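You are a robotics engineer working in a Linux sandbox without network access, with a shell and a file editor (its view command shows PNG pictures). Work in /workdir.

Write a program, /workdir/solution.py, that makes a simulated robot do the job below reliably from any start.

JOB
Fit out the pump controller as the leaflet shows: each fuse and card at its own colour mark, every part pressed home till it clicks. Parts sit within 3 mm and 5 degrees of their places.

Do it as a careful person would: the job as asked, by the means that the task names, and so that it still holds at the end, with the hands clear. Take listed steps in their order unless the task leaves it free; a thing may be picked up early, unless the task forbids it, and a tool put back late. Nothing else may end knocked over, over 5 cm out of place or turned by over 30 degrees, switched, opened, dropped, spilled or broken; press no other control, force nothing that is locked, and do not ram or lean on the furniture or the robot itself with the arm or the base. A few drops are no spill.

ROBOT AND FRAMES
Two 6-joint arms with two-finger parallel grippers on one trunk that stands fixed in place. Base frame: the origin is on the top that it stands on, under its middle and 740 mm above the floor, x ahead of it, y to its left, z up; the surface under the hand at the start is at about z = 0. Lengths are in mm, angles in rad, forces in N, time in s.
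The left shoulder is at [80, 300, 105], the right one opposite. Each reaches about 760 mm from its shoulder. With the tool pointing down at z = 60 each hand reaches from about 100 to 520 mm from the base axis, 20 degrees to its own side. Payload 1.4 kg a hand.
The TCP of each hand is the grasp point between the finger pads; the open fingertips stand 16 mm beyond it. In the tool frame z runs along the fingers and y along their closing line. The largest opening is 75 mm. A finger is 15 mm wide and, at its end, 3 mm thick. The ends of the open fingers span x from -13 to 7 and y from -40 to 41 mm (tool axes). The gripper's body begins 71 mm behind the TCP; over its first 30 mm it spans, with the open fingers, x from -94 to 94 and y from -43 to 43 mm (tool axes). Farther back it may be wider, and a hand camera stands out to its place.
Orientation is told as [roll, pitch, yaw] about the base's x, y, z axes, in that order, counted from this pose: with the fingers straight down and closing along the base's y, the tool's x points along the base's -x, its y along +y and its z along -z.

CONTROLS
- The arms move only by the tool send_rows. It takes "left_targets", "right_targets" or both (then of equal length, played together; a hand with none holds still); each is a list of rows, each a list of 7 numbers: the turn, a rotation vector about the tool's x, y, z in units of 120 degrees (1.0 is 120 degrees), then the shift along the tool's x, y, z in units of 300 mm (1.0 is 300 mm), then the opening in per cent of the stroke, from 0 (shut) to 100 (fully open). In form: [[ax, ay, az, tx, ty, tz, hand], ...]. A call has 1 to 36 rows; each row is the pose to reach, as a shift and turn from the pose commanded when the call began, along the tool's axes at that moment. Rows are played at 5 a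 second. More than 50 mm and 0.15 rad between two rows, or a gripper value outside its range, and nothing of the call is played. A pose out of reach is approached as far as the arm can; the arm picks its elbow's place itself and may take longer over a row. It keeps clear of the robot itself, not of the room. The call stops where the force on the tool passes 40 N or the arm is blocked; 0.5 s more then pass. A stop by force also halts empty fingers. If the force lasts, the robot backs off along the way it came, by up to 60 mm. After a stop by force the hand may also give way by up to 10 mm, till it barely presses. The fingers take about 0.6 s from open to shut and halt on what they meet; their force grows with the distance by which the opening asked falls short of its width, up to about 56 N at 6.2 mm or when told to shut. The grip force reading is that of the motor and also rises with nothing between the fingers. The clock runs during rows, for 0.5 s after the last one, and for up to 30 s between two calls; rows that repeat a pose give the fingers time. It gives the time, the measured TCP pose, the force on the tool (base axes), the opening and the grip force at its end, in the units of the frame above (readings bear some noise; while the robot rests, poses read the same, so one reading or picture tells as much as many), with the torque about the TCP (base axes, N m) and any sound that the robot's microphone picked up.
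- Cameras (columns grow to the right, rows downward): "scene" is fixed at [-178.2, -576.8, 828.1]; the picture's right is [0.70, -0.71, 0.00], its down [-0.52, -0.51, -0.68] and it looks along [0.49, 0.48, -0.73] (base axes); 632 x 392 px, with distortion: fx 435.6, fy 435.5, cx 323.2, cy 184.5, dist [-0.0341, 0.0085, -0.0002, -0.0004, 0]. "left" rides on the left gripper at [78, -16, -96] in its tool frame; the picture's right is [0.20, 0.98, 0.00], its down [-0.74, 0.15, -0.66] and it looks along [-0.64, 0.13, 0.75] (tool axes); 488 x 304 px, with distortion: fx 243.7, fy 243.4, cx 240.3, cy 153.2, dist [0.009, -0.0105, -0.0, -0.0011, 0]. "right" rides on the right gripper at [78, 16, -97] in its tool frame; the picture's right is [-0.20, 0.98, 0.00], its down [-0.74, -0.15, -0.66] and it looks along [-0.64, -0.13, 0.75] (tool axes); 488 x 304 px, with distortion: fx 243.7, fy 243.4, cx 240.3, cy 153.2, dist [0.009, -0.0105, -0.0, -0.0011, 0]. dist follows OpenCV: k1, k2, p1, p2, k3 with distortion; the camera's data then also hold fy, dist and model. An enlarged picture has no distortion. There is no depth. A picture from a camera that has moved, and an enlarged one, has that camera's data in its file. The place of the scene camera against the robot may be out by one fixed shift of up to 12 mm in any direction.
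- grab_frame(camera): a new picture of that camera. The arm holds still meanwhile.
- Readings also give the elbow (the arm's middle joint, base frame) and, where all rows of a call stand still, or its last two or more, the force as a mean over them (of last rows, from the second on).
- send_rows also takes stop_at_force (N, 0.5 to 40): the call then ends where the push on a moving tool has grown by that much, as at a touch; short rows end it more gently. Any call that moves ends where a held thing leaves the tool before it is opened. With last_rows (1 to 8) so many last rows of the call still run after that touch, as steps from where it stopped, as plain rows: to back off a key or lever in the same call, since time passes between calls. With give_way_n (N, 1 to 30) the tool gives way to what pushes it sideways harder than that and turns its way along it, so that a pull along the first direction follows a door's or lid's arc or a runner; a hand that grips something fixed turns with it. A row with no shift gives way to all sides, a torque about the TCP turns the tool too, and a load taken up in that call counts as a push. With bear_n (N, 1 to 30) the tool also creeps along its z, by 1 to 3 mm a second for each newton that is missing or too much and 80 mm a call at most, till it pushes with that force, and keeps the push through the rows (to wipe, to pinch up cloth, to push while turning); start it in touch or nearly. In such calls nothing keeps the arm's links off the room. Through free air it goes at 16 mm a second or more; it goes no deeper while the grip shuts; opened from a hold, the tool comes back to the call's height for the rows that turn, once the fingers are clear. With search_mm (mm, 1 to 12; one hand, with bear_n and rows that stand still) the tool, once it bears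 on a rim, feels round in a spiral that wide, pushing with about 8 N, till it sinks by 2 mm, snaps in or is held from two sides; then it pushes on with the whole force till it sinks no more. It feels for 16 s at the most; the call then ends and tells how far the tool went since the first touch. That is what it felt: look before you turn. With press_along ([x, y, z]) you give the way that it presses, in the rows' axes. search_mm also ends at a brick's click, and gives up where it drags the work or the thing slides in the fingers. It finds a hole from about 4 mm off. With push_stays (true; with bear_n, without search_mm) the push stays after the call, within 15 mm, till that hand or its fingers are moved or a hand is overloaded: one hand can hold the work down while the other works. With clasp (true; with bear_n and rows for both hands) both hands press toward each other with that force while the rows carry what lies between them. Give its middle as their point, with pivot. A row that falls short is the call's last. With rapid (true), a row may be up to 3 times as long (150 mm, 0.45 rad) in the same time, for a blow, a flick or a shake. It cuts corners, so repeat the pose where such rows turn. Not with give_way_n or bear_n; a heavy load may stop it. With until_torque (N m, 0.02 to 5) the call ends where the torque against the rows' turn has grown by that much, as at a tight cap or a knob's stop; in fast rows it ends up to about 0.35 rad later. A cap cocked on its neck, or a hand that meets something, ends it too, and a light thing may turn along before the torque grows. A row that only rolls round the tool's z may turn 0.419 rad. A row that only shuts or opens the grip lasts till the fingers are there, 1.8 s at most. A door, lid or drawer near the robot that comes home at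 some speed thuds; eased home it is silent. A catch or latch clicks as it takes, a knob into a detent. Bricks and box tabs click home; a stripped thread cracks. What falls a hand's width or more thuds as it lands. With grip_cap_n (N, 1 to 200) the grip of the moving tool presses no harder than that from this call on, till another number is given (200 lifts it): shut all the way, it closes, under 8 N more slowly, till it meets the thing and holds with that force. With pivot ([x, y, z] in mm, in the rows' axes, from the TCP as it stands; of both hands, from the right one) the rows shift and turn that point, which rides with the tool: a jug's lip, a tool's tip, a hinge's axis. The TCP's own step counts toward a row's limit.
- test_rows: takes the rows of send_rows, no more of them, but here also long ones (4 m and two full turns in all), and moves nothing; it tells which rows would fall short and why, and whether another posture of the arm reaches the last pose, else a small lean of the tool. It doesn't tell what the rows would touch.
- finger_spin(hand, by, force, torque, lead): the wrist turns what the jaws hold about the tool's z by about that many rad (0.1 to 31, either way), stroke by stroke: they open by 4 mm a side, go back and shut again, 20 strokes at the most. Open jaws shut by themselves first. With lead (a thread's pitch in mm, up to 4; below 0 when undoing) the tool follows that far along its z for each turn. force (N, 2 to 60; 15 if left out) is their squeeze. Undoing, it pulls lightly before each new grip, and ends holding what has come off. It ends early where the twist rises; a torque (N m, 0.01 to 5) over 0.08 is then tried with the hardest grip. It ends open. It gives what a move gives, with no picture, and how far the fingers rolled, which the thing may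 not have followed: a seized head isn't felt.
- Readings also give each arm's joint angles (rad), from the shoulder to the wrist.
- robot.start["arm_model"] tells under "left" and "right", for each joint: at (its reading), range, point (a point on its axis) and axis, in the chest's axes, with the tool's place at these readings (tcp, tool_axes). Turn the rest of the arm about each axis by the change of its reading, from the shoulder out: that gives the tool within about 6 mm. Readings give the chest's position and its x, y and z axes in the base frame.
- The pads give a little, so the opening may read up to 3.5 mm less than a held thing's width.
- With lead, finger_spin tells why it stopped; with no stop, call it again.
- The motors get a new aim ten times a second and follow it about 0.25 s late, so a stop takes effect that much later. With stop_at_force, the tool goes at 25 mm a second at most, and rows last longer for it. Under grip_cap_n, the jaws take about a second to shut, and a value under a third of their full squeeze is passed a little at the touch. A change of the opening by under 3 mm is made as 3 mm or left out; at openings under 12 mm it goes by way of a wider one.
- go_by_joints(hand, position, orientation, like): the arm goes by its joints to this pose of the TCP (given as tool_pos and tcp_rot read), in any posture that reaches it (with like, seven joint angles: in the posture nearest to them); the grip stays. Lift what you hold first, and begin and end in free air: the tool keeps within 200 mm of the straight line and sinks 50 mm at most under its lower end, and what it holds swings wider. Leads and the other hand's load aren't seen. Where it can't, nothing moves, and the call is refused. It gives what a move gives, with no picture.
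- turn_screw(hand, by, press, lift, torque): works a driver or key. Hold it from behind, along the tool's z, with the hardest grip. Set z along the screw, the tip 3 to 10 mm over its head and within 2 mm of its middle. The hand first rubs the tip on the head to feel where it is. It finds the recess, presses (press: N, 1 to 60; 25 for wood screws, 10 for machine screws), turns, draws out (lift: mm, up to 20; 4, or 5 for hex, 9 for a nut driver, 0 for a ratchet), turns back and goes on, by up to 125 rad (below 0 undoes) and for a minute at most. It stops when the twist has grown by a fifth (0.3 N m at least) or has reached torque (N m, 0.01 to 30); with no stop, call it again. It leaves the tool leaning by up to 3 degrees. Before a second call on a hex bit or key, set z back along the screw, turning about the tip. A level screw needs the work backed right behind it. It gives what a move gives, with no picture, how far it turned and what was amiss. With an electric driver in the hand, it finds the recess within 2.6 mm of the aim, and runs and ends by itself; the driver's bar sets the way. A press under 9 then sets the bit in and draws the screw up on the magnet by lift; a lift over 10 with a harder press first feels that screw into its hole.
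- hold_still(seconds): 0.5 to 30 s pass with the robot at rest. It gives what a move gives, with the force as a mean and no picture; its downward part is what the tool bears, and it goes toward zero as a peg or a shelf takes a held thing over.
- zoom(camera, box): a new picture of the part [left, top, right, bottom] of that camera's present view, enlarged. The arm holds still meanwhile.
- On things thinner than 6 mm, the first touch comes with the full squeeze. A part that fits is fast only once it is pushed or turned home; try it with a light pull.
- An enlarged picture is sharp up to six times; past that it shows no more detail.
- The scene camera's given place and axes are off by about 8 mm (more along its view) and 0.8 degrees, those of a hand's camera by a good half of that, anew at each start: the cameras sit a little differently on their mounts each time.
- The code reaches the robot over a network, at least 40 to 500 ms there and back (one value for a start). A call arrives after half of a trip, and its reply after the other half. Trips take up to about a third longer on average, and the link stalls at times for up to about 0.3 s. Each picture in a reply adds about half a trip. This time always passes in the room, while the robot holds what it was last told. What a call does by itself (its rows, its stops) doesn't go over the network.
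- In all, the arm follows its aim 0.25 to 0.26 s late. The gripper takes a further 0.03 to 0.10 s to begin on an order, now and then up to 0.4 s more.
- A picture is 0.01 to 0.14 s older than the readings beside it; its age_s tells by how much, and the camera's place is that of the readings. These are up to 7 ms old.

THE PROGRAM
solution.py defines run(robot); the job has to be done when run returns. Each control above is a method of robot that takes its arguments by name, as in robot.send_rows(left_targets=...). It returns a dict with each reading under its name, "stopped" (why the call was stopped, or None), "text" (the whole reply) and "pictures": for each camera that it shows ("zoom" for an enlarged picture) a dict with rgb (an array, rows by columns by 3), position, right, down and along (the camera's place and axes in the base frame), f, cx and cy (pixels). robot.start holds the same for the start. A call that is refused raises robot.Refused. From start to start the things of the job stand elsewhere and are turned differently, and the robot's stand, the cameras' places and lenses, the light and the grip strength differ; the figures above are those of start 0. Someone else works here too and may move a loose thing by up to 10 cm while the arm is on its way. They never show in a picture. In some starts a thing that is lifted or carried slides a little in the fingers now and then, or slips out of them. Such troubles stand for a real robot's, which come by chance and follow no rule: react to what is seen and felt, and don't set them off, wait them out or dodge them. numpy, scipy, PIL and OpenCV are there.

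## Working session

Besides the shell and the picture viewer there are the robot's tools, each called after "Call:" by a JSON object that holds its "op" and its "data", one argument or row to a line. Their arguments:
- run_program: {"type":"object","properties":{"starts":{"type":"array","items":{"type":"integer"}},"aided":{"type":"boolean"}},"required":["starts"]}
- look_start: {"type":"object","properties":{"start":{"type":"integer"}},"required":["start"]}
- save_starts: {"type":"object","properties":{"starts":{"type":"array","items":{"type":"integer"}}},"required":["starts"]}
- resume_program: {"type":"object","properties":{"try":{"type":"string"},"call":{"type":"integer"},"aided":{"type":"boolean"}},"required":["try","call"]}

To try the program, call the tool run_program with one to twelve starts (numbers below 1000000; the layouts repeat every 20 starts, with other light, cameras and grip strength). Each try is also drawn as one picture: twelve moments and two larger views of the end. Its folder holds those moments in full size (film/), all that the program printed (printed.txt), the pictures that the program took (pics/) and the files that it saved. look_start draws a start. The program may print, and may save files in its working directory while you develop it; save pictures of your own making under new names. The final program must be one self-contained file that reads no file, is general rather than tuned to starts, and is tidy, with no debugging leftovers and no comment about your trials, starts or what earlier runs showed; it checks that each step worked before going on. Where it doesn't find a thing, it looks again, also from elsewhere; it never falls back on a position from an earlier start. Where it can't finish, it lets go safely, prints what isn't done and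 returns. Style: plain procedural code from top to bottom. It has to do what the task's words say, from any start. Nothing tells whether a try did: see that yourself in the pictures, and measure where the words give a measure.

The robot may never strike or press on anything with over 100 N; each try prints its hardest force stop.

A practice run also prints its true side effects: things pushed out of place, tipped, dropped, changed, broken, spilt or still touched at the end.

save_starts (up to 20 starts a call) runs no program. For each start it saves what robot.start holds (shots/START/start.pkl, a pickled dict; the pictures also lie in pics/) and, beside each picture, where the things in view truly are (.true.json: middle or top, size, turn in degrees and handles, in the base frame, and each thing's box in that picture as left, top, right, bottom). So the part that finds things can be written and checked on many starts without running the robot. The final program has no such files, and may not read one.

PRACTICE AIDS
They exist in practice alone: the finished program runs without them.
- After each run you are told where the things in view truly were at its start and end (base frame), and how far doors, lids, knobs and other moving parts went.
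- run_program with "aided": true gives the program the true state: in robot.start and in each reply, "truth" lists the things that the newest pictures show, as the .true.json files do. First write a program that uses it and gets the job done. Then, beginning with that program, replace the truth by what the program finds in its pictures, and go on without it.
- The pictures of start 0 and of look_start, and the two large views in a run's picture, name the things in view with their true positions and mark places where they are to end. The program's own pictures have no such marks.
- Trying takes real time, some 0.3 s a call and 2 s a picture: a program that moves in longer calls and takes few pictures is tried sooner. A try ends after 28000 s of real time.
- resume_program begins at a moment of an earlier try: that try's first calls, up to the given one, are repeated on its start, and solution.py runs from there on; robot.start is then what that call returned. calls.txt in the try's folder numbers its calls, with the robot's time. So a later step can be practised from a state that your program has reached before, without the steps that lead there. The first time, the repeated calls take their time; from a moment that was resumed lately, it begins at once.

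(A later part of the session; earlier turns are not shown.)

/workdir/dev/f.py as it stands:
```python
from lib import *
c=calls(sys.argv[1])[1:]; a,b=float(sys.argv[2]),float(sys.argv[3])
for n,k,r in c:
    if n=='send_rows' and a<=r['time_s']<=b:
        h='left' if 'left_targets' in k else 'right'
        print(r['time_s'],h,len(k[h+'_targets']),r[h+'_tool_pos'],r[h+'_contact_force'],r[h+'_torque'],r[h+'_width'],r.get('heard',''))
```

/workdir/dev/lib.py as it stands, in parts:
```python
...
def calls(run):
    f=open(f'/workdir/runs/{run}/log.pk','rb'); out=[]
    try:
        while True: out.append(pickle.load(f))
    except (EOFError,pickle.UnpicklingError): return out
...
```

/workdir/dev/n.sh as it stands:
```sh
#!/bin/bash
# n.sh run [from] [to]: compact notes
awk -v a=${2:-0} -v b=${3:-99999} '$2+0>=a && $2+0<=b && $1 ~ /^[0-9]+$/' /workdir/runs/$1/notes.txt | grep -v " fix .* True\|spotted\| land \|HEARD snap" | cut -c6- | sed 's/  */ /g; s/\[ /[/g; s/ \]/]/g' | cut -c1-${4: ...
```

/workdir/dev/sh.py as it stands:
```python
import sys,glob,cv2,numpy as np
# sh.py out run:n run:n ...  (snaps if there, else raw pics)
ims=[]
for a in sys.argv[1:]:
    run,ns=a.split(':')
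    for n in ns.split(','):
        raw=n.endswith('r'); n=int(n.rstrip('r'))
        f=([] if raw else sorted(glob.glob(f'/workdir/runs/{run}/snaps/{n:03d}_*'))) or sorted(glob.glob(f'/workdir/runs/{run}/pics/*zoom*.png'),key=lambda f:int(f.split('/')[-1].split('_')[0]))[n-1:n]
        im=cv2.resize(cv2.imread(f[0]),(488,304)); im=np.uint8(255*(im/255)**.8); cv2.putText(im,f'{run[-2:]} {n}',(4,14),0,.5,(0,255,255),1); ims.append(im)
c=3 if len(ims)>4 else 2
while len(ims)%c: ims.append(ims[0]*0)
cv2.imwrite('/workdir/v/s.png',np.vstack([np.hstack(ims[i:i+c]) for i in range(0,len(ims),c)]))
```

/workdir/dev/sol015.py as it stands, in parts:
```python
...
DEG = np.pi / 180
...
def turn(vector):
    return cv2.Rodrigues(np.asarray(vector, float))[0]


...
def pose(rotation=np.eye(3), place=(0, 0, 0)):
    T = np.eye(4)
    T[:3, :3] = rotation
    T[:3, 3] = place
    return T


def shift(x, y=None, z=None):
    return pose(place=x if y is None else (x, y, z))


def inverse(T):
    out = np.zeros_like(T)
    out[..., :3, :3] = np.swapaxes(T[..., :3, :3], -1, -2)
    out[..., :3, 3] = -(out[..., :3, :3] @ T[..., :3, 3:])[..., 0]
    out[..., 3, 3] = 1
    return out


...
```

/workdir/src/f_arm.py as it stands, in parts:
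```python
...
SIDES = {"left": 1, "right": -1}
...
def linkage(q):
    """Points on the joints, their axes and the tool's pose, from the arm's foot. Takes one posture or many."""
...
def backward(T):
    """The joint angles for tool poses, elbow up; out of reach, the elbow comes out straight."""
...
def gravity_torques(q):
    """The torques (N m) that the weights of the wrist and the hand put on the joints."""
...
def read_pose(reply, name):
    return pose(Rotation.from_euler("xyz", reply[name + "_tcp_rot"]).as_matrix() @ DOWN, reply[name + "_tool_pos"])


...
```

```bash
cd /workdir/dev; python f.py 018_start44 365 400 | cut -c1-150; python sh.py 018_start44:72r,73r,74r,75r; grep -n "" ../runs/018_start44/printed.txt | tail -3 | cut -c1-300
```

```text
365.9 right 13 [451.7, -0.4, 69.3] [-0.3, -0.5, -0.5] [-0.04, -0.01, -0.02] 33.0 
368.2 right 3 [456.5, -1.8, 63.5] [1.0, 0.9, 1.2] [-0.02, 0.04, -0.01] 33.0 
369.6 right 3 [461.4, -3.9, 48.3] [-4.0, -2.2, -1.2] [0.01, -0.02, 0.0] 33.0 
371.0 right 3 [461.1, -3.2, 44.0] [1.1, 1.5, 0.4] [0.0, 0.02, -0.02] 33.0 
372.5 right 3 [462.8, -2.5, 37.8] [7.5, 7.2, 2.1] [-0.04, 0.05, -0.05] 33.0 
373.9 right 2 [462.8, -2.5, 37.9] [1.2, 1.1, -0.3] [-0.02, -0.01, 0.0] 20.7 
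376.6 right 9 [452.6, -11.0, 39.8] [-6.3, -3.3, 1.6] [0.08, -0.11, -0.01] 20.7 
377.6 right 13 [452.7, -11.0, 40.2] [0.3, 0.8, 3.2] [0.07, -0.13, 0.02] 20.7 
378.6 right 13 [452.3, -10.6, 40.3] [1.5, 2.3, 3.8] [0.07, -0.11, 0.0] 20.7 
379.6 right 13 [452.3, -10.9, 40.1] [1.0, 0.2, 2.0] [0.13, -0.1, 0.01] 20.7 
380.6 right 13 [451.9, -10.7, 40.1] [0.4, -0.1, 2.8] [0.08, -0.11, 0.05] 20.7 
381.6 right 13 [451.4, -10.6, 40.0] [-0.8, -0.1, 2.2] [0.1, -0.08, 0.01] 20.7 
382.6 right 13 [451.4, -10.5, 40.1] [2.0, 0.9, 3.7] [0.07, -0.06, 0.03] 20.7 
383.7 right 13 [451.1, -10.7, 40.4] [7.2, 5.2, 3.3] [0.02, 0.08, 0.04] 20.7 
384.7 right 13 [449.9, -11.4, 39.8] [-0.2, 0.3, 1.2] [0.1, -0.03, -0.01] 20.7 
386.0 right 2 [449.7, -13.0, 38.6] [-0.5, 0.6, 2.4] [0.09, 0.01, 0.04] 33.7 
388.4 right 8 [445.0, -14.7, 29.3] [1.6, 1.3, 0.7] [0.07, 0.02, 0.0] 33.7 
391.6 right 11 [445.3, -38.4, 97.0] [0.7, 0.6, -0.6] [-0.02, 0.01, 0.02] 16.3 
396.7 right 15 [445.8, -103.1, 92.4] [1.7, 1.0, 1.0] [-0.02, 0.05, -0.05] 16.3 
```

View /workdir/v/s.png

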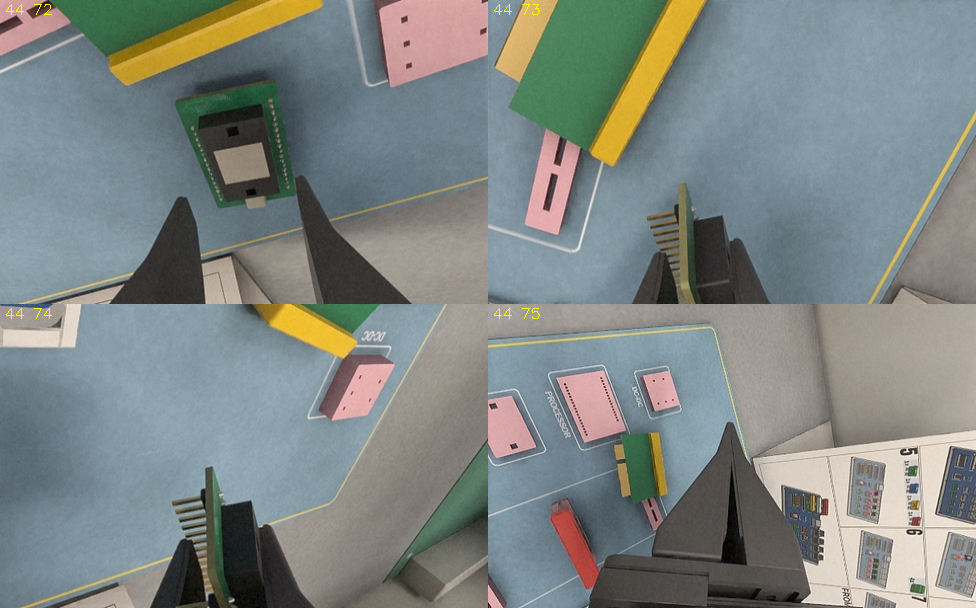

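```bash
cd /workdir; dev/n.sh 018_start42 744 1380 170 | grep "blue fuse\|red fuse\|shoved" | grep -v "plan\|TRY" | awk '/study/{s=$0;next} {if(s)print s; s=""; print}' | cut -c1-110 | head -40; cd dev; python f.py 018_start42 755 772 | cut -c1-120;  python sh.py 018_start42:131r,132r,163r,164r,165r,166r
```

```text
 755.6 p131 study blue fuse [13.35 -350.03 10.64] [-1. -0. 0.01] [1114.77 535.57 107.44] 1.96 0.67 1.47
 755.6 p131 shove blue fuse right 1.26 [11.59 3.11 0.] [0. 0. -1.]
 769.3 p132 shoved 6.16
 950.8 p163 study red fuse [-27.1 -299.71 10.49] [-1. -0. -0.02] [1181.99 685.32 610.58] 1.97 0.69 2.37
 950.8 p163 shove red fuse right 1.07 [-11.59 -3.11 0.] [0. 0. -1.]
 965.5 p164 shoved 6.00
 974.5 p166 study red fuse [-27.13 -299.78 10.41] [1. -0. -0.01] [1321.14 815.41 282.04] 2.29 0.69 2.21
 974.5 p166 shove red fuse right 1.05 [-12. 0. 0.] [0. 0. -1.]
 987.3 p167 shoved 9.64
 997.5 p169 study blue fuse [13.24 -349.85 10.41] [-1. 0. 0.02] [1267.31 706.45 611.03] 2.21 0.66 2.57
 997.5 p169 shove blue fuse right 1.15 [12.73 12.73 0.] [0. 0. -1.]
1009.2 p170 shoved 14.61
1017.3 p172 study red fuse [-27.14 -299.95 10.39] [-1. 0. 0.02] [1291.96 757.85 624.54] 2.26 0.66 2.32
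1017.3 p172 shove red fuse right 1.21 [-11.59 3.11 0.] [0. 0. -1.]
1028.9 p173 shoved 10.53
1040.8 p176 study blue fuse [13.32 -349.82 10.31] [-1. -0. 0.03] [1076.05 535.78 463.74] 2.02 0.58 2.32
1040.8 p176 shove blue fuse right 1.26 [11.59 3.11 0.] [0. 0. -1.]
1058.8 p177 shoved 6.13
1067.6 p179 study red fuse [-27.1 -299.76 10.41] [1. -0. -0.01] [1245.96 726.38 235.2] 2.05 0.70 2.21
1067.6 p179 shove red fuse right 1.11 [-11.59 3.11 0.] [0. 0. -1.]
1080.3 p180 shoved 5.27
1090.0 p182 study blue fuse [13.25 -349.85 10.41] [-1. 0. 0.02] [1294.19 674.67 254.] 2.44 0.62 2.58
1090.0 p182 shove blue fuse right 1.25 [11.59 3.11 0.] [0. 0. -1.]
1105.3 p183 shoved 6.33
1114.2 p185 study red fuse [-27.09 -299.95 10.41] [-1. 0. 0.02] [1214.13 712.24 609.01] 2.06 0.66 2.37
1114.2 p185 shove red fuse right 1.14 [-12. 0. 0.] [0. 0. -1.]
1125.5 p186 shoved 11.28
1135.7 p188 study blue fuse [13.25 -349.84 10.41] [-1. 0.01 0.02] [1229.56 518.04 222.31] 2.08 0.67 2.56
1135.7 p188 shove blue fuse right 1.13 [15.59 9. 0.] [0. 0. -1.]
1147.1 p189 shoved 13.11
1154.8 p191 study red fuse [-27.15 -299.72 10.5] [1. 0. -0.02] [1205.99 764.3 536.98] 2.24 0.73 2.43
1154.8 p191 shove red fuse right 1.00 [-12. 0. 0.] [0. 0. -1.]
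1169.4 p192 shoved 9.83
1179.6 p194 study blue fuse [13.24 -349.85 10.4] [-1. 0.01 0.02] [1087.72 433.89 429.94] 1.68 0.66 2.57
1179.6 p194 shove blue fuse right 1.22 [15.59 9. 0.] [0. 0. -1.]
1191.0 p195 shoved 8.99
1199.7 p197 study red fuse [-27.14 -299.97 10.46] [1. -0. 0.01] [1349.99 859.19 747.07] 2.44 0.66 2.33
1199.7 p197 shove red fuse right 1.17 [-11.59 3.11 0.] [0. 0. -1.]
1211.1 p198 shoved 4.66
1220.7 p200 study blue fuse [13.27 -349.84 10.41] [-1. 0. 0.03] [1263.03 629.98 234.84] 2.29 0.62 2.59
755.6 right 26 [353.9, -237.3, 96.7] [-0.3, 0.5, 0.6] [-0.01, 0.04, -0.08] 0.0 
759.8 left 5 [249.5, 359.2, 142.9] [2.9, -1.2, 2.6] [-0.02, 0.07, 0.07] 43.1 
761.8 right 7 [325.3, -207.2, 62.5] [2.1, 0.9, 0.6] [0.02, 0.1, 0.0] 0.0 
763.4 right 3 [327.1, -210.0, 57.4] [-0.3, -0.1, 0.7] [0.07, 0.0, 0.0] 0.0 
764.6 right 3 [327.6, -210.2, 46.9] [0.3, 0.1, 1.2] [0.01, 0.02, 0.01] 0.0 
765.9 right 3 [326.6, -211.3, 38.4] [-1.6, -1.5, -0.1] [-0.02, -0.01, 0.0] 0.0 
767.1 right 3 [327.2, -209.7, 32.3] [-1.0, -1.3, 1.4] [-0.01, 0.03, 0.04] 0.0 
769.3 right 8 [333.3, -208.9, 31.7] [-1.8, -0.7, 1.2] [-0.03, 0.05, -0.01] 0.0 
771.2 right 6 [338.5, -207.6, 68.4] [0.4, 0.1, -0.5] [-0.01, -0.01, 0.02] 0.0 
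```

View /workdir/v/s.png

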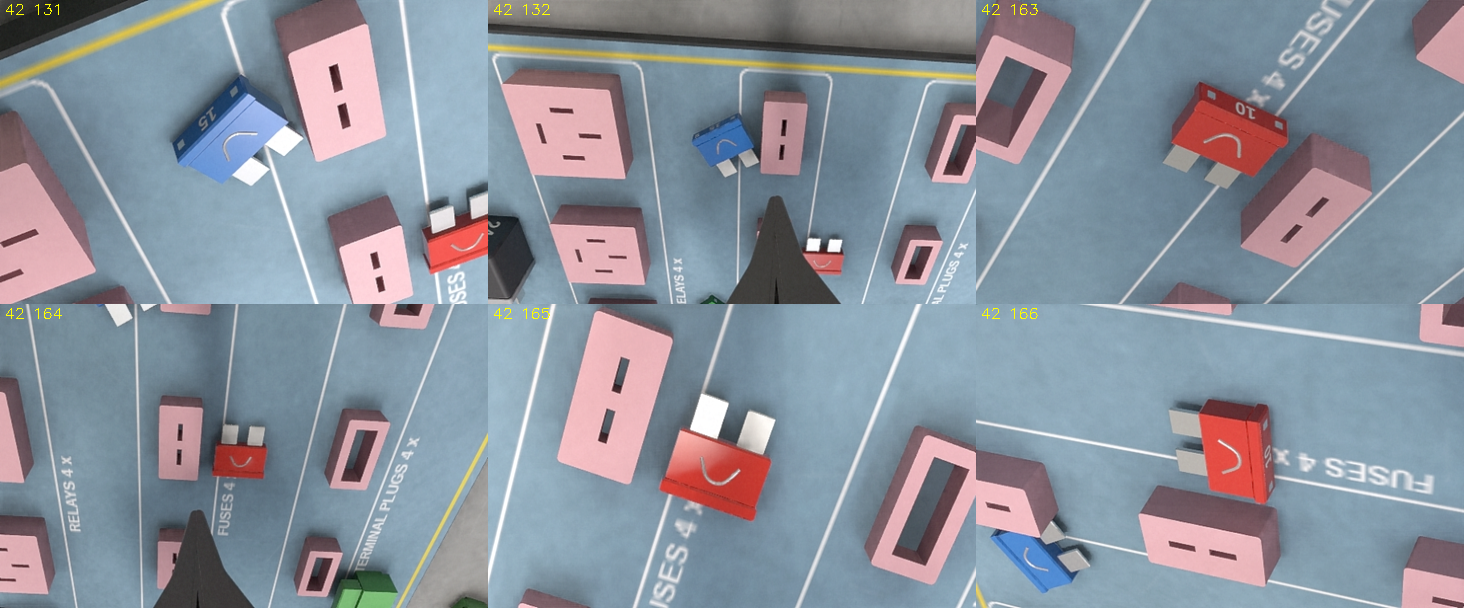

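```bash
cd /workdir; f(){ dev/n.sh $1 $2 $3 130 | grep "PUSH\|HARDER\|eased\|watched\|plan\|watcher" | tail -${4:-24}; echo; }; f 018_start40 1069 1364 22; f 018_start47 742 955 22; f 018_start48 565 802 22
```

```text
1213.8 p191 watcher [0.87 -0. -0.5] 0.12
1213.8 p193 watched True 0.53 -0.47 94 [-0.08 0.05 0. 0.41 -1.44 -0.2]
1223.2 p196 PUSH green fuse 0 False [-3.16 -1.15 0.07 -1.86 0.44 5.09] [0. 0.]
1223.9 p196 eased 9.29 False
1228.2 p199 watched True 0.37 -0.59 98 [-0.61 -0.07 -0.09 0.37 -2.01 -0.43]
1239.2 p203 PUSH green fuse 1 False [-3.61 0.25 0.12 -1.33 0.21 6.16] [-0. -0.]
1240.2 p203 eased 8.27 False
1244.7 p206 watched True 0.48 -0.47 96 [-2.15 -0.18 0.06 0.28 -2.06 -0.42]
1272.8 p210 PUSH green fuse 2 False [-1.56 -1.11 1.32 -1. -0.32 4.44] [-0. 0.]
1273.8 p210 eased 7.65 False
1277.9 p213 watched True 0.52 -0.44 96 [-1.69 -0.05 0.07 0.04 -1.28 -0.43]
1285.0 p215 PUSH green fuse 3 False [-3.18 -0.52 -0.07 -2.39 -0.06 4.04] [-0.34 -0.06]
1285.9 p215 eased 7.17 False
1290.3 p218 watched True 0.55 -0.47 97 [-0.05 0.02 -0.05 0.06 -0.89 -0.62]
1313.1 p220 PUSH green fuse 4 False [-1.31 -0.8 1.17 -1.7 -0.6 4.91] [-0.01 0.24]
1314.1 p220 eased 8.79 False
1318.1 p223 watched True 0.51 -0.47 92 [0.22 0.02 -0.08 0.07 -1.06 -0.8]
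1327.0 p225 PUSH green fuse 5 False [-3.24 -0.93 0.04 -1.82 0.1 4.09] [-0.48 -0.02]
1327.8 p225 eased 8.65 False
1331.9 p228 watched True 0.52 -0.48 97 [-0.55 -0.02 -0.07 0.06 -1.1 -0.61]
1352.2 p229 PUSH green fuse 6 False [-0.72 -1.01 0.86 -1.69 -0.83 4.42] [-0.08 -0.03]
1353.0 p229 eased 8.13 False

 796.6 p163 watcher [0.87 -0. -0.5] 0.11
 796.6 p164 watched True 0.59 -0.25 108 [1.1 0. 0.01 -0.07 1.18 -0.43]
 805.8 p165 PUSH green fuse 0 False [3.01 -0.16 0.03 1.77 1.46 3.46] [0. -0.]
 806.8 p165 eased 8.65 False
 811.2 p168 watched True 0.54 -0.32 108 [0.77 0.02 -0.07 0.04 0.73 -0.43]
 825.0 p173 PUSH green fuse 1 False [2.55 1.02 0.05 1.01 0.86 2.62] [0. 0.]
 826.0 p173 eased 7.91 False
 830.3 p176 watched True 0.56 -0.15 107 [0.71 0.02 -0.03 0.04 0.63 -0.37]
 851.7 p177 PUSH green fuse 2 False [1.62 0.33 -0.45 1.54 1.64 4.36] [0. -0.]
 852.8 p177 eased 8.51 False
 857.0 p180 watched True 0.59 -0.12 107 [0.69 0.01 -0.06 0.06 0.68 -0.44]
 866.5 p183 PUSH green fuse 3 False [2.96 0.22 0.15 0.58 0.58 3.24] [-0.23 0.62]
 867.5 p183 eased 8.22 False
 871.8 p186 watched True 0.56 -0.19 107 [0.73 0.04 -0.03 0.02 0.79 -0.43]
 898.0 p190 PUSH green fuse 4 False [0.57 0.8 0.03 1.29 1.88 4.62] [-0.42 -0.58]
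 899.0 p190 eased 8.49 False
 903.3 p193 watched True 0.58 -0.19 107 [0.75 -0.03 0.04 0.05 0.8 -0.49]
 917.0 p198 PUSH green fuse 5 False [2.99 -0.12 0.02 1.58 1.08 2.88] [0.49 0.03]
 917.9 p198 eased 8.17 False
 922.1 p201 watched True 0.57 -0.36 107 [0.79 0.07 -0.06 -0.01 0.99 -0.47]
 942.6 p202 PUSH green fuse 6 False [0.65 -0.71 1.17 0.84 2.05 4.13] [0.08 0.67]
 943.6 p202 eased 8.70 False

 627.5 p129 watcher [0.87 -0. -0.5] 0.11
 627.5 p131 watched True 0.55 -0.38 94 [-2.57 -0.21 0.14 0.42 -1.78 0.19]
 641.8 p135 PUSH green fuse 0 False [-2.09 -1.03 0.49 -2.59 -1.67 3.15] [0. 0.]
 642.7 p135 eased 8.66 False
 648.5 p138 watched True 0.58 -0.43 96 [-1.18 -0.06 0.04 0.12 -1.32 -0.38]
 656.3 p139 PUSH green fuse 1 False [-2.14 -1.09 0.46 -1.41 -0.96 2.54] [-0. -0.]
 657.3 p139 eased 7.94 False
 662.0 p142 watched True 0.58 -0.44 95 [-0.13 -0. -0.02 0.06 -1.32 -0.78]
 693.2 p146 PUSH green fuse 2 False [-0.86 0.25 1.09 -1.32 -1.62 3.02] [0. 0.]
 694.1 p146 eased 8.34 False
 698.6 p149 watched True 0.58 -0.45 95 [0.16 -0.01 -0.12 -0.19 -1.1 -1.28]
 706.7 p151 PUSH green fuse 3 False [-2.18 -1.1 0.34 -2.23 -2.07 2.65] [0.22 -0.58]
 707.7 p151 eased 7.69 False
 712.2 p154 watched True 0.56 -0.46 95 [-0.08 -0.03 -0.05 0.1 -1.16 -0.61]
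 741.1 p155 PUSH green fuse 4 False [-0.46 0.26 -0.45 -2.44 -2.64 3.08] [0.48 0.48]
 742.2 p155 eased 8.35 False
 746.8 p158 watched True 0.54 -0.47 95 [0.41 0.03 -0.03 0.05 -0.9 -0.65]
 761.0 p162 PUSH green fuse 5 False [-2.24 -1.19 0.4 -2.36 -1.42 2.57] [0.15 0.08]
 762.0 p162 eased 8.16 False
 766.6 p165 watched True 0.59 -0.45 94 [-0.08 0. -0.03 0.1 -1.32 -0.72]
 789.4 p167 PUSH green fuse 6 False [-0.36 0.52 1.45 -2.5 -2.72 3.37] [-0.23 -0.44]
 790.4 p167 eased 8.39 False
```

```bash
cd /workdir; python dev/sh.py 018_start40:193,199 018_start47:164,168 018_start48:131,138; dev/n.sh 018_start47 780 830 130 | head -30
```

```text
 785.8 p160 in hand 0.63 1.82 72 [-0.02 2.05 0.04 -0.59 0.08 -0.65] 0.00
 785.8 p160 plan green fuse 4.17 ('left', 'x', 0.34, 4.2)
 790.1 p162 in hand 0.65 0.23 76 [0. -0.11 0.08 0.16 0.03 -0.36] 0.00
 796.6 p163 watcher [0.87 -0. -0.5] 0.11
 796.6 p164 watched True 0.59 -0.25 108 [1.1 0. 0.01 -0.07 1.18 -0.43]
 805.8 p165 PUSH green fuse 0 False [3.01 -0.16 0.03 1.77 1.46 3.46] [0. -0.]
 806.8 p165 eased 8.65 False
 808.0 p166 in hand 0.64 0.19 76 [0.42 1.36 -0.16 0.38 -0. -0.55] 0.00
 811.2 p168 watched True 0.54 -0.32 108 [0.77 0.02 -0.07 0.04 0.73 -0.43]
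 825.0 p173 PUSH green fuse 1 False [2.55 1.02 0.05 1.01 0.86 2.62] [0. 0.]
 826.0 p173 eased 7.91 False
 827.2 p174 in hand 0.63 0.27 75 [0.43 1.31 -0.18 0.27 0.01 -0.72] 0.00
```

View /workdir/v/s.png

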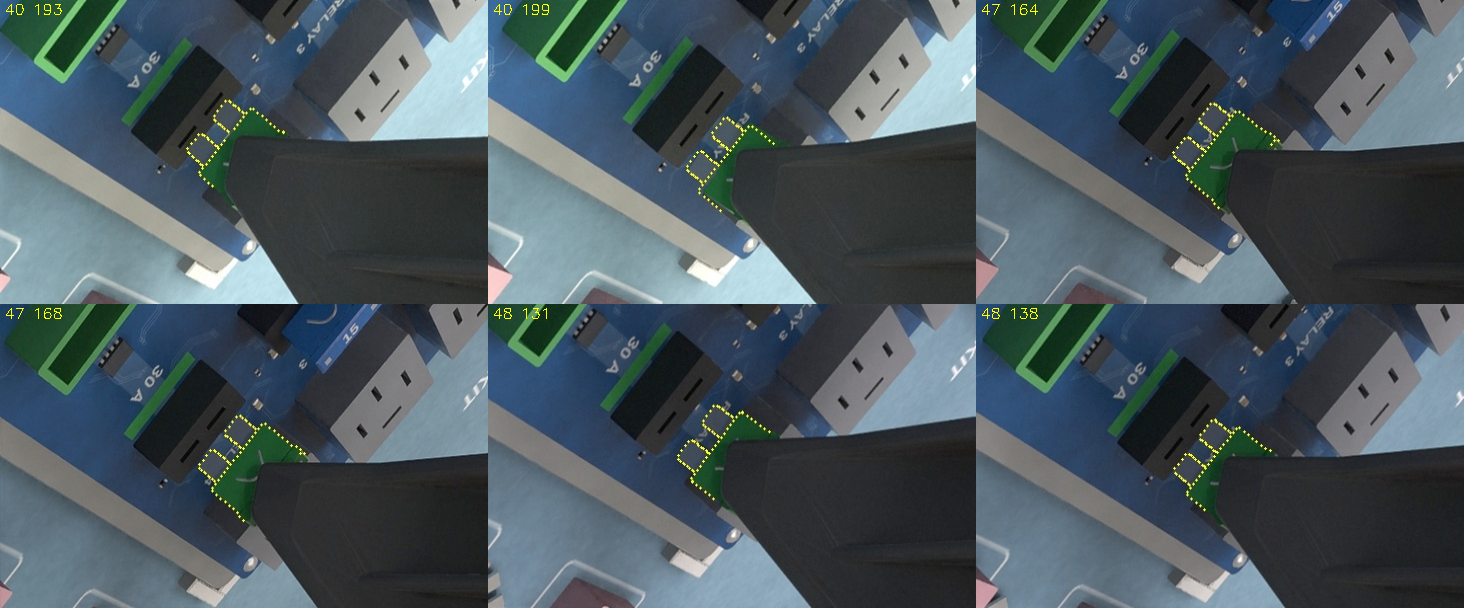

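```bash
cd /workdir/dev; cat > ins.py <<'E'
exec(open('/workdir/dev/lib.py').read())
import re
rows=[]
for pat in sys.argv[2:]:
 for r in sorted(glob.glob('/workdir/runs/'+pat+'*')):
  run_=r.split('/')[-1]; c=calls(run_)[1:]
  cur=None
  for l in open(r+'/notes.txt'):
    w=l.split()
    if len(w)<4 or not w[0].isdigit(): continue
    if w[3]=='plan': plan=re.findall(r"\('(\w+)', '(\w)', ([\d.]+), ([\d.]+)\)",l)
    if w[3]=='watcher': wt=l.split('watcher')[1].strip()
    if w[3]=='TRY': wt=None
    if w[3]=='PUSH':
        m=re.search(r'PUSH (.*) (\d) (True|False) \[(.*?)\]',l); a=int(m[2])
        if a==0:
            i=int(w[0])-1; k=c[i][1]; h='left' if 'left_targets' in k else 'right'; T=read_pose(c[i-1 if c[i-1][0]=='send_rows' else i-2][2],h)
            cur=dict(run=run_[-2:],t=float(w[1]),name=m[1],plan=plan[-1],r=np.hypot(T[0,3]-60,T[1,3]-300*SIDES[h]),z=T[:3,2],y=T[:3,1],n=0,ok=False,wt=wt,first=np.array(m[4].split(),float)); rows.append(cur)
        cur['n']=a+1
    if w[3]=='seated?' and cur: cur['ok']=True; cur=None
for x in sorted(rows,key=lambda x:(x['name'].split()[-1],x['r'])):
    if sys.argv[1]=='all' or x['n']>1 and sys.argv[1]=='bad' or sys.argv[1] in x['name']:
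        print(x['run'],'%5d'%x['t'],x['name'][:10].ljust(10),x['plan'][0][0],*x['plan'][1:],'r%d'%x['r'],'lean%2d'%(np.arccos(-x['z'][2])/DEG),'n',x['n'],'' if x['ok'] else 'FAIL',x['first'].round(1))
import collections
for key,f in (('kind',lambda x:x['name'].split()[-1]),('r',lambda x:int(x['r']//50*50)),('lean',lambda x:int(np.arccos(-x['z'][2])/DEG//10*10)),('firm',lambda x:round(float(x['plan'][2])*5)/5)):
    g=collections.defaultdict(list)
    for x in rows: g[f(x)].append(x)
    print(key,'  '.join('%s:%d/%d(%dF)'%(k,sum(x['n']==1 for x in v),len(v),sum(not x['ok'] for x in v)) for k,v in sorted(g.items())))
E
python ins.py bad 018
```

```text
45  1984 yellow car l y 0.95 0.3 r336 lean 3 n 2  [-1.2 -1.8 -0.3 -1.1 -1.   5.7]
41  2607 red card   l y 0.94 0.4 r368 lean 1 n 7 FAIL [-1.8 -2.   0.   0.4 -1.3  6.1]
48  2031 yellow car l y 0.94 0.3 r372 lean 4 n 2  [-1.4 -1.5 -0.1 -0.6 -1.4  6.2]
45  2051 red card   l y 0.95 0.4 r388 lean 2 n 3  [-1.4 -1.8 -0.3 -1.  -1.7  5.5]
43  2272 white card r x 0.91 0.8 r458 lean11 n 2  [ 2.  -2.2  0.1  0.2 -0.1  7. ]
45  2169 white card r x 0.91 1.1 r498 lean19 n 2  [ 2.2 -1.7 -0.4 -1.6  0.4  5.2]
49   635 converter  l y 0.95 0.9 r480 lean11 n 2  [-1.8 -2.7 -0.3  1.3 -0.   6.4]
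46   355 converter  r x 0.83 3.6 r489 lean27 n 4  [ 3.3 -0.9 -0.4 -1.2  0.9  2.8]
46   738 cooler     r y 0.96 1.2 r491 lean14 n 7 FAIL [ 1.4 -4.  -0.1  0.9 -2.  -0.5]
40  1678 yellow fus l x 0.9 1.1 r482 lean11 n 2  [ 2.4  1.8  0.   1.1 -1.4  5.8]
48   641 green fuse l x 0.81 2.6 r539 lean35 n 7 FAIL [-2.1 -1.   0.5 -2.6 -1.7  3.2]
40  1223 green fuse l x 0.9 2.1 r539 lean26 n 7 FAIL [-3.2 -1.2  0.1 -1.9  0.4  5.1]
40  1783 green fuse l x 0.87 2.3 r542 lean26 n 7 FAIL [ 3.4  0.8 -0.1  2.7  0.2  6. ]
47   805 green fuse l x 0.34 4.2 r542 lean30 n 7 FAIL [ 3.  -0.2  0.   1.8  1.5  3.5]
47  1039 green fuse l x 0.71 4.3 r544 lean29 n 7 FAIL [ 2.9  0.9 -0.2  0.6  0.4  3.1]
43   666 green fuse l x 0.91 2.1 r547 lean32 n 4  [2.4 0.2 0.  1.7 1.6 3.5]
49  1409 plug       l x 0.94 0.7 r453 lean16 n 2  [-2.8 -1.6  0.2 -0.8 -0.   5.9]
49  1621 plug       l y 0.91 1.0 r490 lean11 n 4  [-1.7 -4.2 -0.6 -1.  -0.2  2.6]
46   508 processor  l x 0.79 2.4 r267 lean17 n 5  [-1.4 -0.2  0.3 -0.6 -0.8  2.5]
48  1946 relay      r x 0.88 0.8 r346 lean 2 n 2  [-0.6 -2.4 -0.1 -0.1 -0.8  1.6]
45  1833 relay      r x 0.89 0.6 r382 lean 2 n 2  [ 0.5 -2.2 -0.1  0.3 -0.6  1.4]
46  2207 relay      r y 0.89 1.0 r392 lean12 n 3  [ 1.4 -2.4 -0.1 -0.6 -0.7  2.8]
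43  1546 relay      r x 0.95 0.4 r397 lean 2 n 3  [ 0.7 -2.4  0.  -0.3  0.   2.2]
42  2533 relay      l y 0.93 1.0 r425 lean 3 n 2  [-1.8 -1.3  0.  -0.5  0.3  0.7]
42  2262 relay      l x 0.97 0.3 r425 lean 2 n 7 FAIL [-0.5 -2.1 -0.1  0.4  1.4  1.3]
41  2138 relay      r x 0.89 1.0 r425 lean 5 n 7 FAIL [ 1.4 -1.6  0.   0.6 -0.7  9.1]
45  1318 relay      l y 0.91 0.9 r449 lean11 n 5  [-1.4 -1.5 -0.1 -0.5 -0.6 11.1]
42  2018 relay      r y 0.89 1.3 r453 lean13 n 7 FAIL [ 2.1 -2.3  0.5 -0.7 -0.7  8.6]
41  1751 relay      l y 0.91 1.0 r466 lean15 n 3  [-1.7 -1.7 -0.4 -0.6  0.3  2.2]
41  1508 relay      r y 0.94 0.8 r472 lean20 n 2  [ 1.8 -1.   0.4 -0.4 -0.5  1.8]
40  2513 relay      l y 0.9 1.9 r484 lean27 n 5  [-2.2 -2.1 -0.3 -1.1  0.1  4. ]
47  1730 relay      l y 0.91 1.0 r489 lean15 n 5  [-2.3 -1.9 -0.3  0.   0.7  1.6]
45  1548 relay      l y 0.9 2.5 r498 lean27 n 7 FAIL [-1.5 -2.2 -0.4 -1.4 -0.2  2.8]
48  1684 relay      l y 0.9 2.5 r516 lean29 n 2  [-0.1 -2.4 -0.2 -0.8 -0.4  2.2]
kind card:18/24(1F)  converter:8/10(0F)  cooler:9/10(1F)  fuse:35/42(5F)  plug:38/40(0F)  processor:8/9(0F)  relay:27/42(4F)  wireless:9/9(0F)
r 200:9/9(0F)  250:23/24(0F)  300:36/38(0F)  350:30/36(1F)  400:28/32(2F)  450:21/35(3F)  500:4/11(5F)  550:1/1(0F)
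lean 0:111/121(3F)  10:34/47(2F)  20:2/10(4F)  30:5/8(2F)
firm 0.4:10/11(1F)  0.6:17/17(0F)  0.8:42/57(7F)  1.0:83/101(3F)
```

```bash
cd /workdir; f(){ echo $1; dev/n.sh $1 $2 $3 130 | grep "PUSH\|HARDER\|eased\|seated\|pressed\|STOP\|WARN" | head -${4:-24} | cut -c1-90; }; f 018_start42 2213 2590 26; f 018_start47 1659 1882 22; f 018_start45 1481 1765 12;  f 018_start41 1664 2341 50
```

```text
018_start42
2262.2 p374 PUSH relay 0 False [-0.5 -2.09 -0.13 0.45 1.4 1.3] [0. 0.]
2265.7 p374 HARDER False -1.31
2269.1 p374 HARDER False -3.32
2270.2 p374 eased 2.81 False
2283.4 p378 PUSH relay 1 False [-0.89 -1.26 0.17 -0.48 0.12 1.48] [0. 0.]
2286.8 p378 HARDER False -1.51
2290.3 p378 HARDER False -2.91
2291.9 p378 eased 2.90 False
2326.2 p385 PUSH relay 2 False [0.34 -0.22 0.08 -0.06 0.25 1.31] [-0. 0.]
2329.7 p385 HARDER False -1.20
2333.1 p385 HARDER False -2.71
2334.4 p385 eased 2.65 False
2362.7 p395 PUSH relay 3 False [-0.88 -2.3 -0.09 0.84 0.05 8.] [0.43 -0.39]
2363.7 p395 eased 11.90 False
2391.3 p400 PUSH relay 4 False [0.33 -0.31 0.53 0.67 0.69 0.8] [0.03 0.]
2394.7 p400 HARDER False -1.45
2398.1 p400 HARDER False -2.74
2399.2 p400 eased 2.61 False
2412.6 p404 PUSH relay 5 False [-0.8 -1.62 0. -0.17 0.46 1.23] [-0.28 0.2]
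2416.0 p404 HARDER False -1.38
2419.5 p404 HARDER False -2.75
2420.9 p404 eased 2.94 False
2462.2 p414 PUSH relay 6 False [-0.8 -1.14 0.04 -1.41 -0.94 1.45] [-0.52 -0.57]
2465.7 p414 HARDER False -1.07
2469.1 p414 HARDER False -2.45
2470.4 p414 eased 3.64 False
018_start47
1659.6 p340 seated? plug 0.57 1.14 [0.16 0.24 0.12 0.01 -0.07 0.03]
1730.2 p355 PUSH relay 0 False [-2.28 -1.88 -0.27 0.05 0.69 1.64] [-0. 0.]
1733.8 p355 HARDER False -0.63
1737.2 p355 HARDER False -5.90
1738.2 p355 eased 3.26 False
1751.3 p359 PUSH relay 1 False [-1.59 -1.43 -0.01 0.59 0.71 0.72] [-0. 0.]
1754.7 p359 HARDER False -1.84
1758.1 p359 HARDER False -7.33
1759.2 p359 eased 1.52 False
1791.5 p364 PUSH relay 2 False [-1.83 -1.33 -0.22 -1.59 -0.84 1.39] [-0. 0.]
1794.9 p364 HARDER False -1.68
1798.5 p364 HARDER False -7.68
1799.5 p364 eased 1.64 False
1816.6 p369 PUSH relay 3 False [-1.77 -1.92 -0.23 -0.1 0.33 1.43] [-0.27 -0.24]
1820.0 p369 HARDER False -1.21
1823.4 p369 HARDER False -6.41
1824.3 p369 eased 2.53 False
1852.5 p373 PUSH relay 4 False [-0.67 -1.2 -0.5 1.23 1.29 1.53] [-0.26 -0.02]
1856.0 p373 HARDER False -0.84
1859.4 p373 HARDER False -8.63
1860.4 p373 eased -0.01 False
1863.4 p374 seated? relay 0.47 2.06 [-2.18 -0.37 -0.01 0.18 0.14 0.57]
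018_start45
1481.2 p279 seated? relay 0.41 1.21 [2.9 -2. -0.04 -0.11 0.33 0.44]
1548.0 p293 PUSH relay 0 False [-1.54 -2.2 -0.35 -1.35 -0.25 2.79] [0. 0.]
1551.4 p293 HARDER False -3.60
1554.8 p293 HARDER False -6.17
1555.7 p293 eased 3.38 False
1570.8 p299 PUSH relay 1 False [-1.02 -2.44 -0.35 -0.96 0.19 2.43] [0. -0.]
1574.2 p299 HARDER False -4.72
1577.5 p299 HARDER False -7.28
1578.4 p299 eased 1.77 False
1606.2 p303 PUSH relay 2 False [0.02 0.1 -0.61 0.07 -0.33 2.67] [-0. 0.]
1609.5 p303 HARDER False -1.21
1612.9 p303 HARDER False -7.27
018_start41
1664.6 p285 seated? relay 0.41 1.44 [0.32 -0.28 0.05 -0.12 0.12 -0.31]
1751.7 p297 PUSH relay 0 False [-1.66 -1.72 -0.36 -0.62 0.32 2.18] [-0. 0.]
1753.2 p297 WARN left hand out of reach, approached as far as the arm can
1753.2 p297 HARDER False 1.29
1754.3 p297 WARN left hand out of reach, approached as far as the arm can
1754.3 p297 HARDER False 1.20
1756.0 p297 WARN left hand out of reach, approached as far as the arm can
1756.0 p297 eased 3.84 False
1771.7 p301 PUSH relay 1 False [-1.83 -1.95 0.08 -0.14 0.71 2.26] [-0. 0.]
1773.5 p301 WARN left hand out of reach, approached as far as the arm can
1773.5 p301 HARDER False 0.98
1774.6 p301 WARN left hand out of reach, approached as far as the arm can
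1774.6 p301 HARDER False 0.89
1776.0 p301 WARN left hand out of reach, approached as far as the arm can
1776.0 p301 eased 0.89 False
1817.0 p307 WARN left hand out of reach, approached as far as the arm can
1817.0 p307 PUSH relay 2 False [-1.55 -0.7 -0.23 0.43 0.81 2.28] [0. 0.]
1819.6 p307 WARN left hand out of reach, approached as far as the arm can
1819.6 p307 HARDER False 0.42
1820.8 p307 WARN left hand out of reach, approached as far as the arm can
1820.8 p307 HARDER False 0.42
1822.3 p307 WARN left hand out of reach, approached as far as the arm can
1822.3 p307 eased 0.42 False
1826.1 p308 seated? relay 0.51 2.06 [-1.61 0.32 -0.25 0.14 0.03 3.08]
1850.1 p310 seated? relay 0.39 1.36 [-3.25 3.01 -0.3 0.25 -0.1 3.23]
1850.1 p310 pressed top False [0.19 -0.36 7.27]
1921.6 p319 seated? relay 0.39 1.40 [-0.93 2.02 -0.08 0.83 -0.67 0.82]
1921.6 p319 pressed top False [-2.12 0.01 6.64]
2067.5 p337 WARN right hand out of reach, approached as far as the arm can
2138.4 p349 PUSH relay 0 False [1.36 -1.64 0.02 0.55 -0.73 9.09] [0. 0.]
2139.8 p349 eased 12.71 False
2162.3 p356 PUSH relay 1 False [1.27 -1.68 -0.22 0.43 -1.82 9.04] [-0. 0.]
2163.8 p356 eased 12.78 False
2192.4 p360 PUSH relay 2 False [0.49 -0.22 -0.89 1.34 -1.35 9.67] [-0. -0.]
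2193.8 p360 eased 13.80 False
2207.5 p364 PUSH relay 3 False [1.53 -1.53 -0.13 -0.55 -1.19 8.71] [-0.58 -0.36]
2208.9 p364 eased 12.39 False
2243.9 p370 PUSH relay 4 False [0.16 -0.99 -0.16 1.4 -0.25 9.56] [0.18 0.22]
2245.3 p370 eased 10.81 False
2275.8 p379 PUSH relay 5 False [1.32 -1.61 -0.06 0.1 -2.38 8.95] [-0.16 -0.56]
2277.2 p379 eased 12.46 False
2320.7 p388 PUSH relay 6 False [-0.24 -0.49 1.03 1.83 -0.5 9.58] [0.15 0.44]
2322.0 p388 eased 12.26 False
```

```bash
cd /workdir/dev; cat > rel.py <<'E'
exec(open('/workdir/dev/lib.py').read())
import re
for r in sorted(glob.glob('/workdir/runs/'+sys.argv[2]+'*')):
  run_=r.split('/')[-1]; c=calls(run_)[1:]; line=None
  for l in open(r+'/notes.txt'):
    w=l.split()
    if len(w)<4 or not w[0].isdigit(): continue
    i=int(w[0])-1
    if w[3] in('PUSH','HARDER','eased'):
        k=c[i][1]; h='left' if 'left_targets' in k else 'right'; F=np.array(c[i][2][h+'_contact_force'])
    if w[3]=='PUSH' and sys.argv[1] in l:
        m=re.search(r'(\d) (True|False) \[(.*?)\]',l); z=float(m[3].split()[-1])
        line='%s %4d %s a%s: %s z%.1f F%d,%d,%d'%(run_[-2:],float(w[1]),h[0],m[1],m[2][0],z,*F) if z<5 else None
    if line and w[3]=='HARDER': line+=' | %s z%s F%d,%d,%d'%(w[4][0],w[5],*F)
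    if line and w[3]=='eased':
        if ' a0' in line or ' T ' in line: print(line,'| e',w[4])
        line=None
E
python rel.py relay 018
```

```text
40 2513 l a0: F z4.0 F-2,0,15 | F z-3.05 F-9,5,26 | F z-5.08 F-11,6,30 | e 2.04
40 2632 l a4: F z1.7 F-3,1,10 | T z-6.77 F-9,5,25 | e -0.61
40 2686 r a0: T z-1.6 F0,1,15 | e 0.48
40 2789 r a0: T z-1.2 F0,1,17 | e 0.86
40 2902 r a0: T z-1.9 F0,1,19 | e 0.61
41 1508 r a0: F z1.8 F0,0,16 | F z-1.69 F-7,-5,26 | F z-6.44 F-8,-4,29 | e 2.38
41 1537 r a1: F z1.6 F-1,0,16 | T z-3.58 F-5,-3,26 | e 0.79
41 1659 r a0: T z-1.5 F-1,0,13 | e 0.66
41 1751 l a0: F z2.2 F-2,2,15 | F z1.29 F-1,2,18 | F z1.20 F-3,2,19 | e 3.84
41 2395 r a0: F z1.0 F0,2,17 | T z-4.15 F-2,0,28 | e 0.23
41 2460 r a0: T z-1.5 F0,0,14 | e 0.17
42 1768 l a0: T z-2.1 F2,-1,17 | e -0.05
42 1847 l a0: F z1.3 F3,0,19 | T z-5.44 F0,1,28 | e -0.28
42 1927 l a0: T z-1.8 F0,1,17 | e 0.51
42 2262 l a0: F z1.3 F0,-1,16 | F z-1.31 F-2,0,27 | F z-3.32 F-3,0,29 | e 2.81
42 2533 l a0: F z0.7 F-2,2,14 | F z-2.00 F-1,2,28 | F z-4.77 F-1,2,29 | e 2.37
43 1546 r a0: F z2.1 F0,1,17 | F z-2.38 F-2,0,28 | F z-6.30 F-1,-1,29 | e 1.69
43 1622 r a2: F z1.8 F-1,1,10 | T z-2.58 F-2,2,27 | e 0.89
43 1709 l a0: F z2.3 F-2,0,15 | T z-5.19 F-9,6,24 | e -0.46
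43 1816 l a0: F z0.5 F-1,4,13 | T z-6.62 F-5,10,25 | e -1.16
43 1941 r a0: F z2.3 F0,2,19 | T z-4.05 F-1,2,29 | e 0.66
44 2939 r a0: T z-1.6 F-1,-2,19 | e -0.08
45 1426 l a4: F z1.6 F2,-1,10 | T z-3.39 F-5,6,26 | e 0.45
45 1477 r a0: T z-1.9 F-1,0,16 | e 1.14
45 1548 l a0: F z2.8 F-4,1,13 | F z-3.60 F-8,7,26 | F z-6.17 F-11,7,29 | e 3.38
45 1833 r a0: F z1.4 F0,1,17 | F z-4.21 F-3,0,28 | F z-7.88 F-2,1,29 | e 0.91
45 1868 r a1: F z1.2 F0,1,18 | T z-4.67 F-2,2,28 | e 0.43
45 1924 r a0: T z-2.1 F-1,0,16 | e 0.18
46 1941 l a0: F z0.8 F2,0,16 | T z-5.19 F0,1,27 | e 0.04
46 2034 l a0: F z0.5 F-1,2,14 | T z-6.28 F-4,4,27 | e -1.09
46 2116 l a0: F z1.1 F0,0,14 | T z-5.52 F-3,5,28 | e -0.06
46 2207 r a0: F z2.8 F-1,-1,17 | F z-1.98 F-4,-3,29 | F z-3.84 F-5,-3,32 | e 3.21
46 2278 r a2: F z3.0 F-3,-2,10 | F z-3.47 F-4,-2,26 | T z-4.99 F-6,-3,29 | e 0.62
47 1730 l a0: F z1.6 F0,0,15 | F z-0.63 F-5,4,26 | F z-5.90 F-7,7,29 | e 3.26
47 1951 l a0: F z2.5 F-2,-1,14 | F z-1.53 F-8,4,25 | T z-10.90 F-9,7,29 | e -1.41
47 2064 r a0: T z-2.7 F0,1,16 | e -0.18
47 2178 r a0: T z-2.7 F-2,-3,18 | e -0.12
48 1608 r a0: T z-1.0 F0,2,16 | e 0.92
48 1684 l a0: F z2.2 F-1,0,15 | F z-2.66 F-9,7,26 | F z-7.24 F-8,7,26 | e 2.66
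48 1712 l a1: F z1.6 F-3,0,15 | F z-3.35 F-9,7,25 | T z-13.07 F-11,10,29 | e -1.57
48 1848 l a0: F z-0.0 F-5,5,11 | F z-5.40 F-8,4,24 | T z-13.05 F-10,8,29 | e -0.10
48 1946 r a0: F z1.6 F-1,1,18 | F z-5.24 F-2,2,28 | F z-5.79 F-2,1,30 | e 1.79
48 1966 r a1: T z-1.8 F0,1,19 | e 0.58
49 1997 r a0: T z-3.3 F2,0,17 | e -0.08
49 2118 r a0: T z-2.6 F-1,1,17 | e 0.13
49 2231 r a0: T z-2.8 F0,2,19 | e 0.48
49 2340 r a0: T z-3.3 F-1,1,19 | e -0.19
```

```bash
cd /workdir/dev; cat > kreg.py <<'E'
exec(open('/workdir/dev/lib.py').read())
X=[];Y=[];Q=[]
for n in range(40,50):
    c=calls(f'018_start{n}'); s=c[0]; foot={h:shift(60,300*SIDES[h],0) for h in SIDES}
    C={h:None for h in SIDES}; seg={h:0 for h in SIDES}
    for nm,k,r in c[1:]:
        if nm!='send_rows': continue
        h='left' if 'left_targets' in k else 'right'; T=read_pose(r,h)
        if r['stopped']: C[h]=T; seg[h]+=1; prev=None; continue
        if 'bear_n' in k or 'out of reach' in r['text'] or C[h] is None: C[h]=None; continue
        row=np.array(k[h+'_targets'][-1]); C[h]=C[h]@pose(turn(row[:3]*120*DEG),row[3:6]*300)
        q=backward(inverse(foot[h])@T); qc=backward(inverse(foot[h])@C[h])
        p,a,Tt=linkage(q); F=np.array(r[h+'_contact_force']); M=np.array(r[h+'_torque'])
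        tau=a@M+(np.cross(a,Tt[:3,3]-p)@F)/1000
        X.append(q-qc);Y.append(tau);Q.append((n*1000+seg[h]*2+(h=='left'),*q,*gravity_torques(q)))
X,Y,Q=map(np.array,(X,Y,Q)); print(len(X))
same=(Q[1:,0]==Q[:-1,0])&(np.abs(np.diff(Q[:,1:7],axis=0)).max(1)<.15)
dX,dY=np.diff(X,axis=0)[same],np.diff(Y,axis=0)[same]
for j in range(6):
    ok=np.abs(dX[:,j])<.1
    x,y=dX[ok,j],dY[ok,j]; print(j,len(x),'k',(x@y)/(x@x),(y@y)/(x@y),'corr',np.corrcoef(x,y)[0,1],'sd',x.std()/DEG,y.std(),'abs',np.median(X[:,j])/DEG,X[:,j].std()/DEG, np.polyfit(Q[:,7+j],X[:,j]/DEG,1))
# jam
pos=[[440.1,450.7,38.0],[439.3,450.3,38.8],[439.4,449.4,39.9],[439.1,449.6,40.9],[439.7,449.4,42.2],[440.0,449.5,43.5],[440.5,449.5,44.7],[441.4,449.9,46.3]]
rot=[[0.043,-0.035,-0.002],[0.04,-0.028,-0.002],[0.033,-0.017,-0.002],[0.028,-0.012,-0.002],[0.021,0.001,-0.004],[0.016,0.014,-0.003],[0.012,0.026,-0.003],[-0.002,0.038,-0.005]]
F=[[2.6,.9,2.6],[-3.3,-0.4,-3.0],[-2.0,-1.2,-5.9],[-4.5,-1.7,-9.5],[-3.6,0.2,-13.4],[-3.9,-1.0,-15.0],[-3.6,-1.0,-17.8],[-2.5,0.3,-19.6]]
M=[[-.02,.04,-.02],[-0.02,-0.02,0.03],[0.01,-0.06,-0.02],[0.0,-0.03,0.01],[-0.03,0.0,-0.02],[-0.02,-0.03,-0.01],[-0.04,0.03,-0.03],[-0.08,0.02,-0.04]]
T0=read_pose(dict(left_tool_pos=pos[0],left_tcp_rot=rot[0]),'left'); A=[];B=[]
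for i in range(8):
    T=read_pose(dict(left_tool_pos=pos[i],left_tcp_rot=rot[i]),'left'); q=backward(inverse(foot['left'])@T); qc=backward(inverse(foot['left'])@T0@shift(0,0,-10*i))
    p,a,Tt=linkage(q); A.append(q-qc); B.append(a@M[i]+(np.cross(a,Tt[:3,3]-p)@F[i])/1000)
A,B=np.array(A),np.array(B); print(A/DEG); print(B); print([np.polyfit(A[1:,j],B[1:,j],1)[0].round(1) for j in range(6)])
E
python kreg.py
```

```text
6709
 ** On entry to DLASCL parameter number  4 had an illegal value
 ** On entry to DLASCL parameter number  4 had an illegal value
 ** On entry to DLASCL parameter number  4 had an illegal value
 ** On entry to DLASCL parameter number  4 had an illegal value
 ** On entry to DLASCL parameter number  5 had an illegal value
 ** On entry to DLASCL parameter number  4 had an illegal value
numpy/lib/_polynomial_impl.py:674: RuntimeWarning: invalid value encountered in divide
  lhs /= scale
Traceback (most recent call last):
  File "/workdir/dev/kreg.py", line 21, in <module>
    x,y=dX[ok,j],dY[ok,j]; print(j,len(x),'k',(x@y)/(x@x),(y@y)/(x@y),'corr',np.corrcoef(x,y)[0,1],'sd',x.std()/DEG,y.std(),'abs',np.median(X[:,j])/DEG,X[:,j].std()/DEG, np.polyfit(Q[:,7+j],X[:,j]/DEG,1))
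                                                                                                                                                                          ~~~~~~~~~~^^^^^^^^^^^^^^^^^^^^^^^
numpy.linalg.LinAlgError: SVD did not converge in Linear Least Squares
```

```bash
cd /workdir/dev; sed -i 's/, np.polyfit(Q\[:,7+j\],X\[:,j\]\/DEG,1))/)/' kreg.py; python kreg.py
```

```text
6709
0 3721 k -2.1015476053502447 -6536.29015567965 corr -0.017943929707303533 sd 0.17609364576637196 0.36018361150242584 abs -0.02450535516855966 0.48479690390639596
1 3721 k 31.907512106748147 311.8892098346251 corr 0.3224483275107369 sd 0.38485474225966887 0.6694401905187655 abs 0.3048934194463385 0.7751571486474309
2 3719 k 29.886600693527583 731.8437089345936 corr 0.20064170989404145 sd 0.40800964016102664 1.0539587633998735 abs 0.0609995326414646 0.799671016023248
3 3721 k -3.3515746475073427 -3175.221678440037 corr -0.03117091477035163 sd 0.4211692272856751 0.7590119901538621 abs -0.1219448066199715 0.8935214215083247
4 3721 k 1.8163629309374625 697.280735483935 corr 0.05104659462055852 sd 0.2506635350555226 0.1556895262226291 abs -0.018283474271130917 0.6562413844711444
5 3721 k 0.6917633104704373 1369.5561021245228 corr 0.02249338142030677 sd 0.21264960254246928 0.1142394963406842 abs -0.009283503316596756 0.4512376579709595
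[[ 0.    0.    0.    0.    0.    0.  ]
 [ 0.03  0.6   1.14 -1.31  0.03  0.04]
 [ 0.02  1.62  1.55 -2.01  0.21  0.03]
 [ 0.16  2.14  2.76 -3.37  0.39  0.17]
 [ 0.19  3.28  2.91 -3.84  0.53  0.31]
 [ 0.25  4.27  3.33 -4.45  0.55  0.31]
 [ 0.26  5.12  4.   -5.24  0.55  0.32]
 [ 0.49  6.23  4.11 -5.56  1.07  0.65]]
[[-0.07 -1.15 -1.27 -0.54 -0.04  0.07]
 [ 0.37  1.37  1.52  0.68 -0.04 -0.05]
 [-0.18  2.37  1.82  0.28  0.2  -0.04]
 [ 0.04  3.96  3.28  0.78  0.2  -0.1 ]
 [ 0.59  5.41  3.71  0.27  0.04  0.02]
 [ 0.19  6.04  4.13  0.29  0.24 -0.05]
 [ 0.13  7.18  4.63  0.11  0.31 -0.02]
 [ 0.45  7.81  4.56 -0.4   0.21  0.06]]
[np.float64(41.1), np.float64(67.6), np.float64(62.9), np.float64(10.0), np.float64(9.9), np.float64(10.7)]
```

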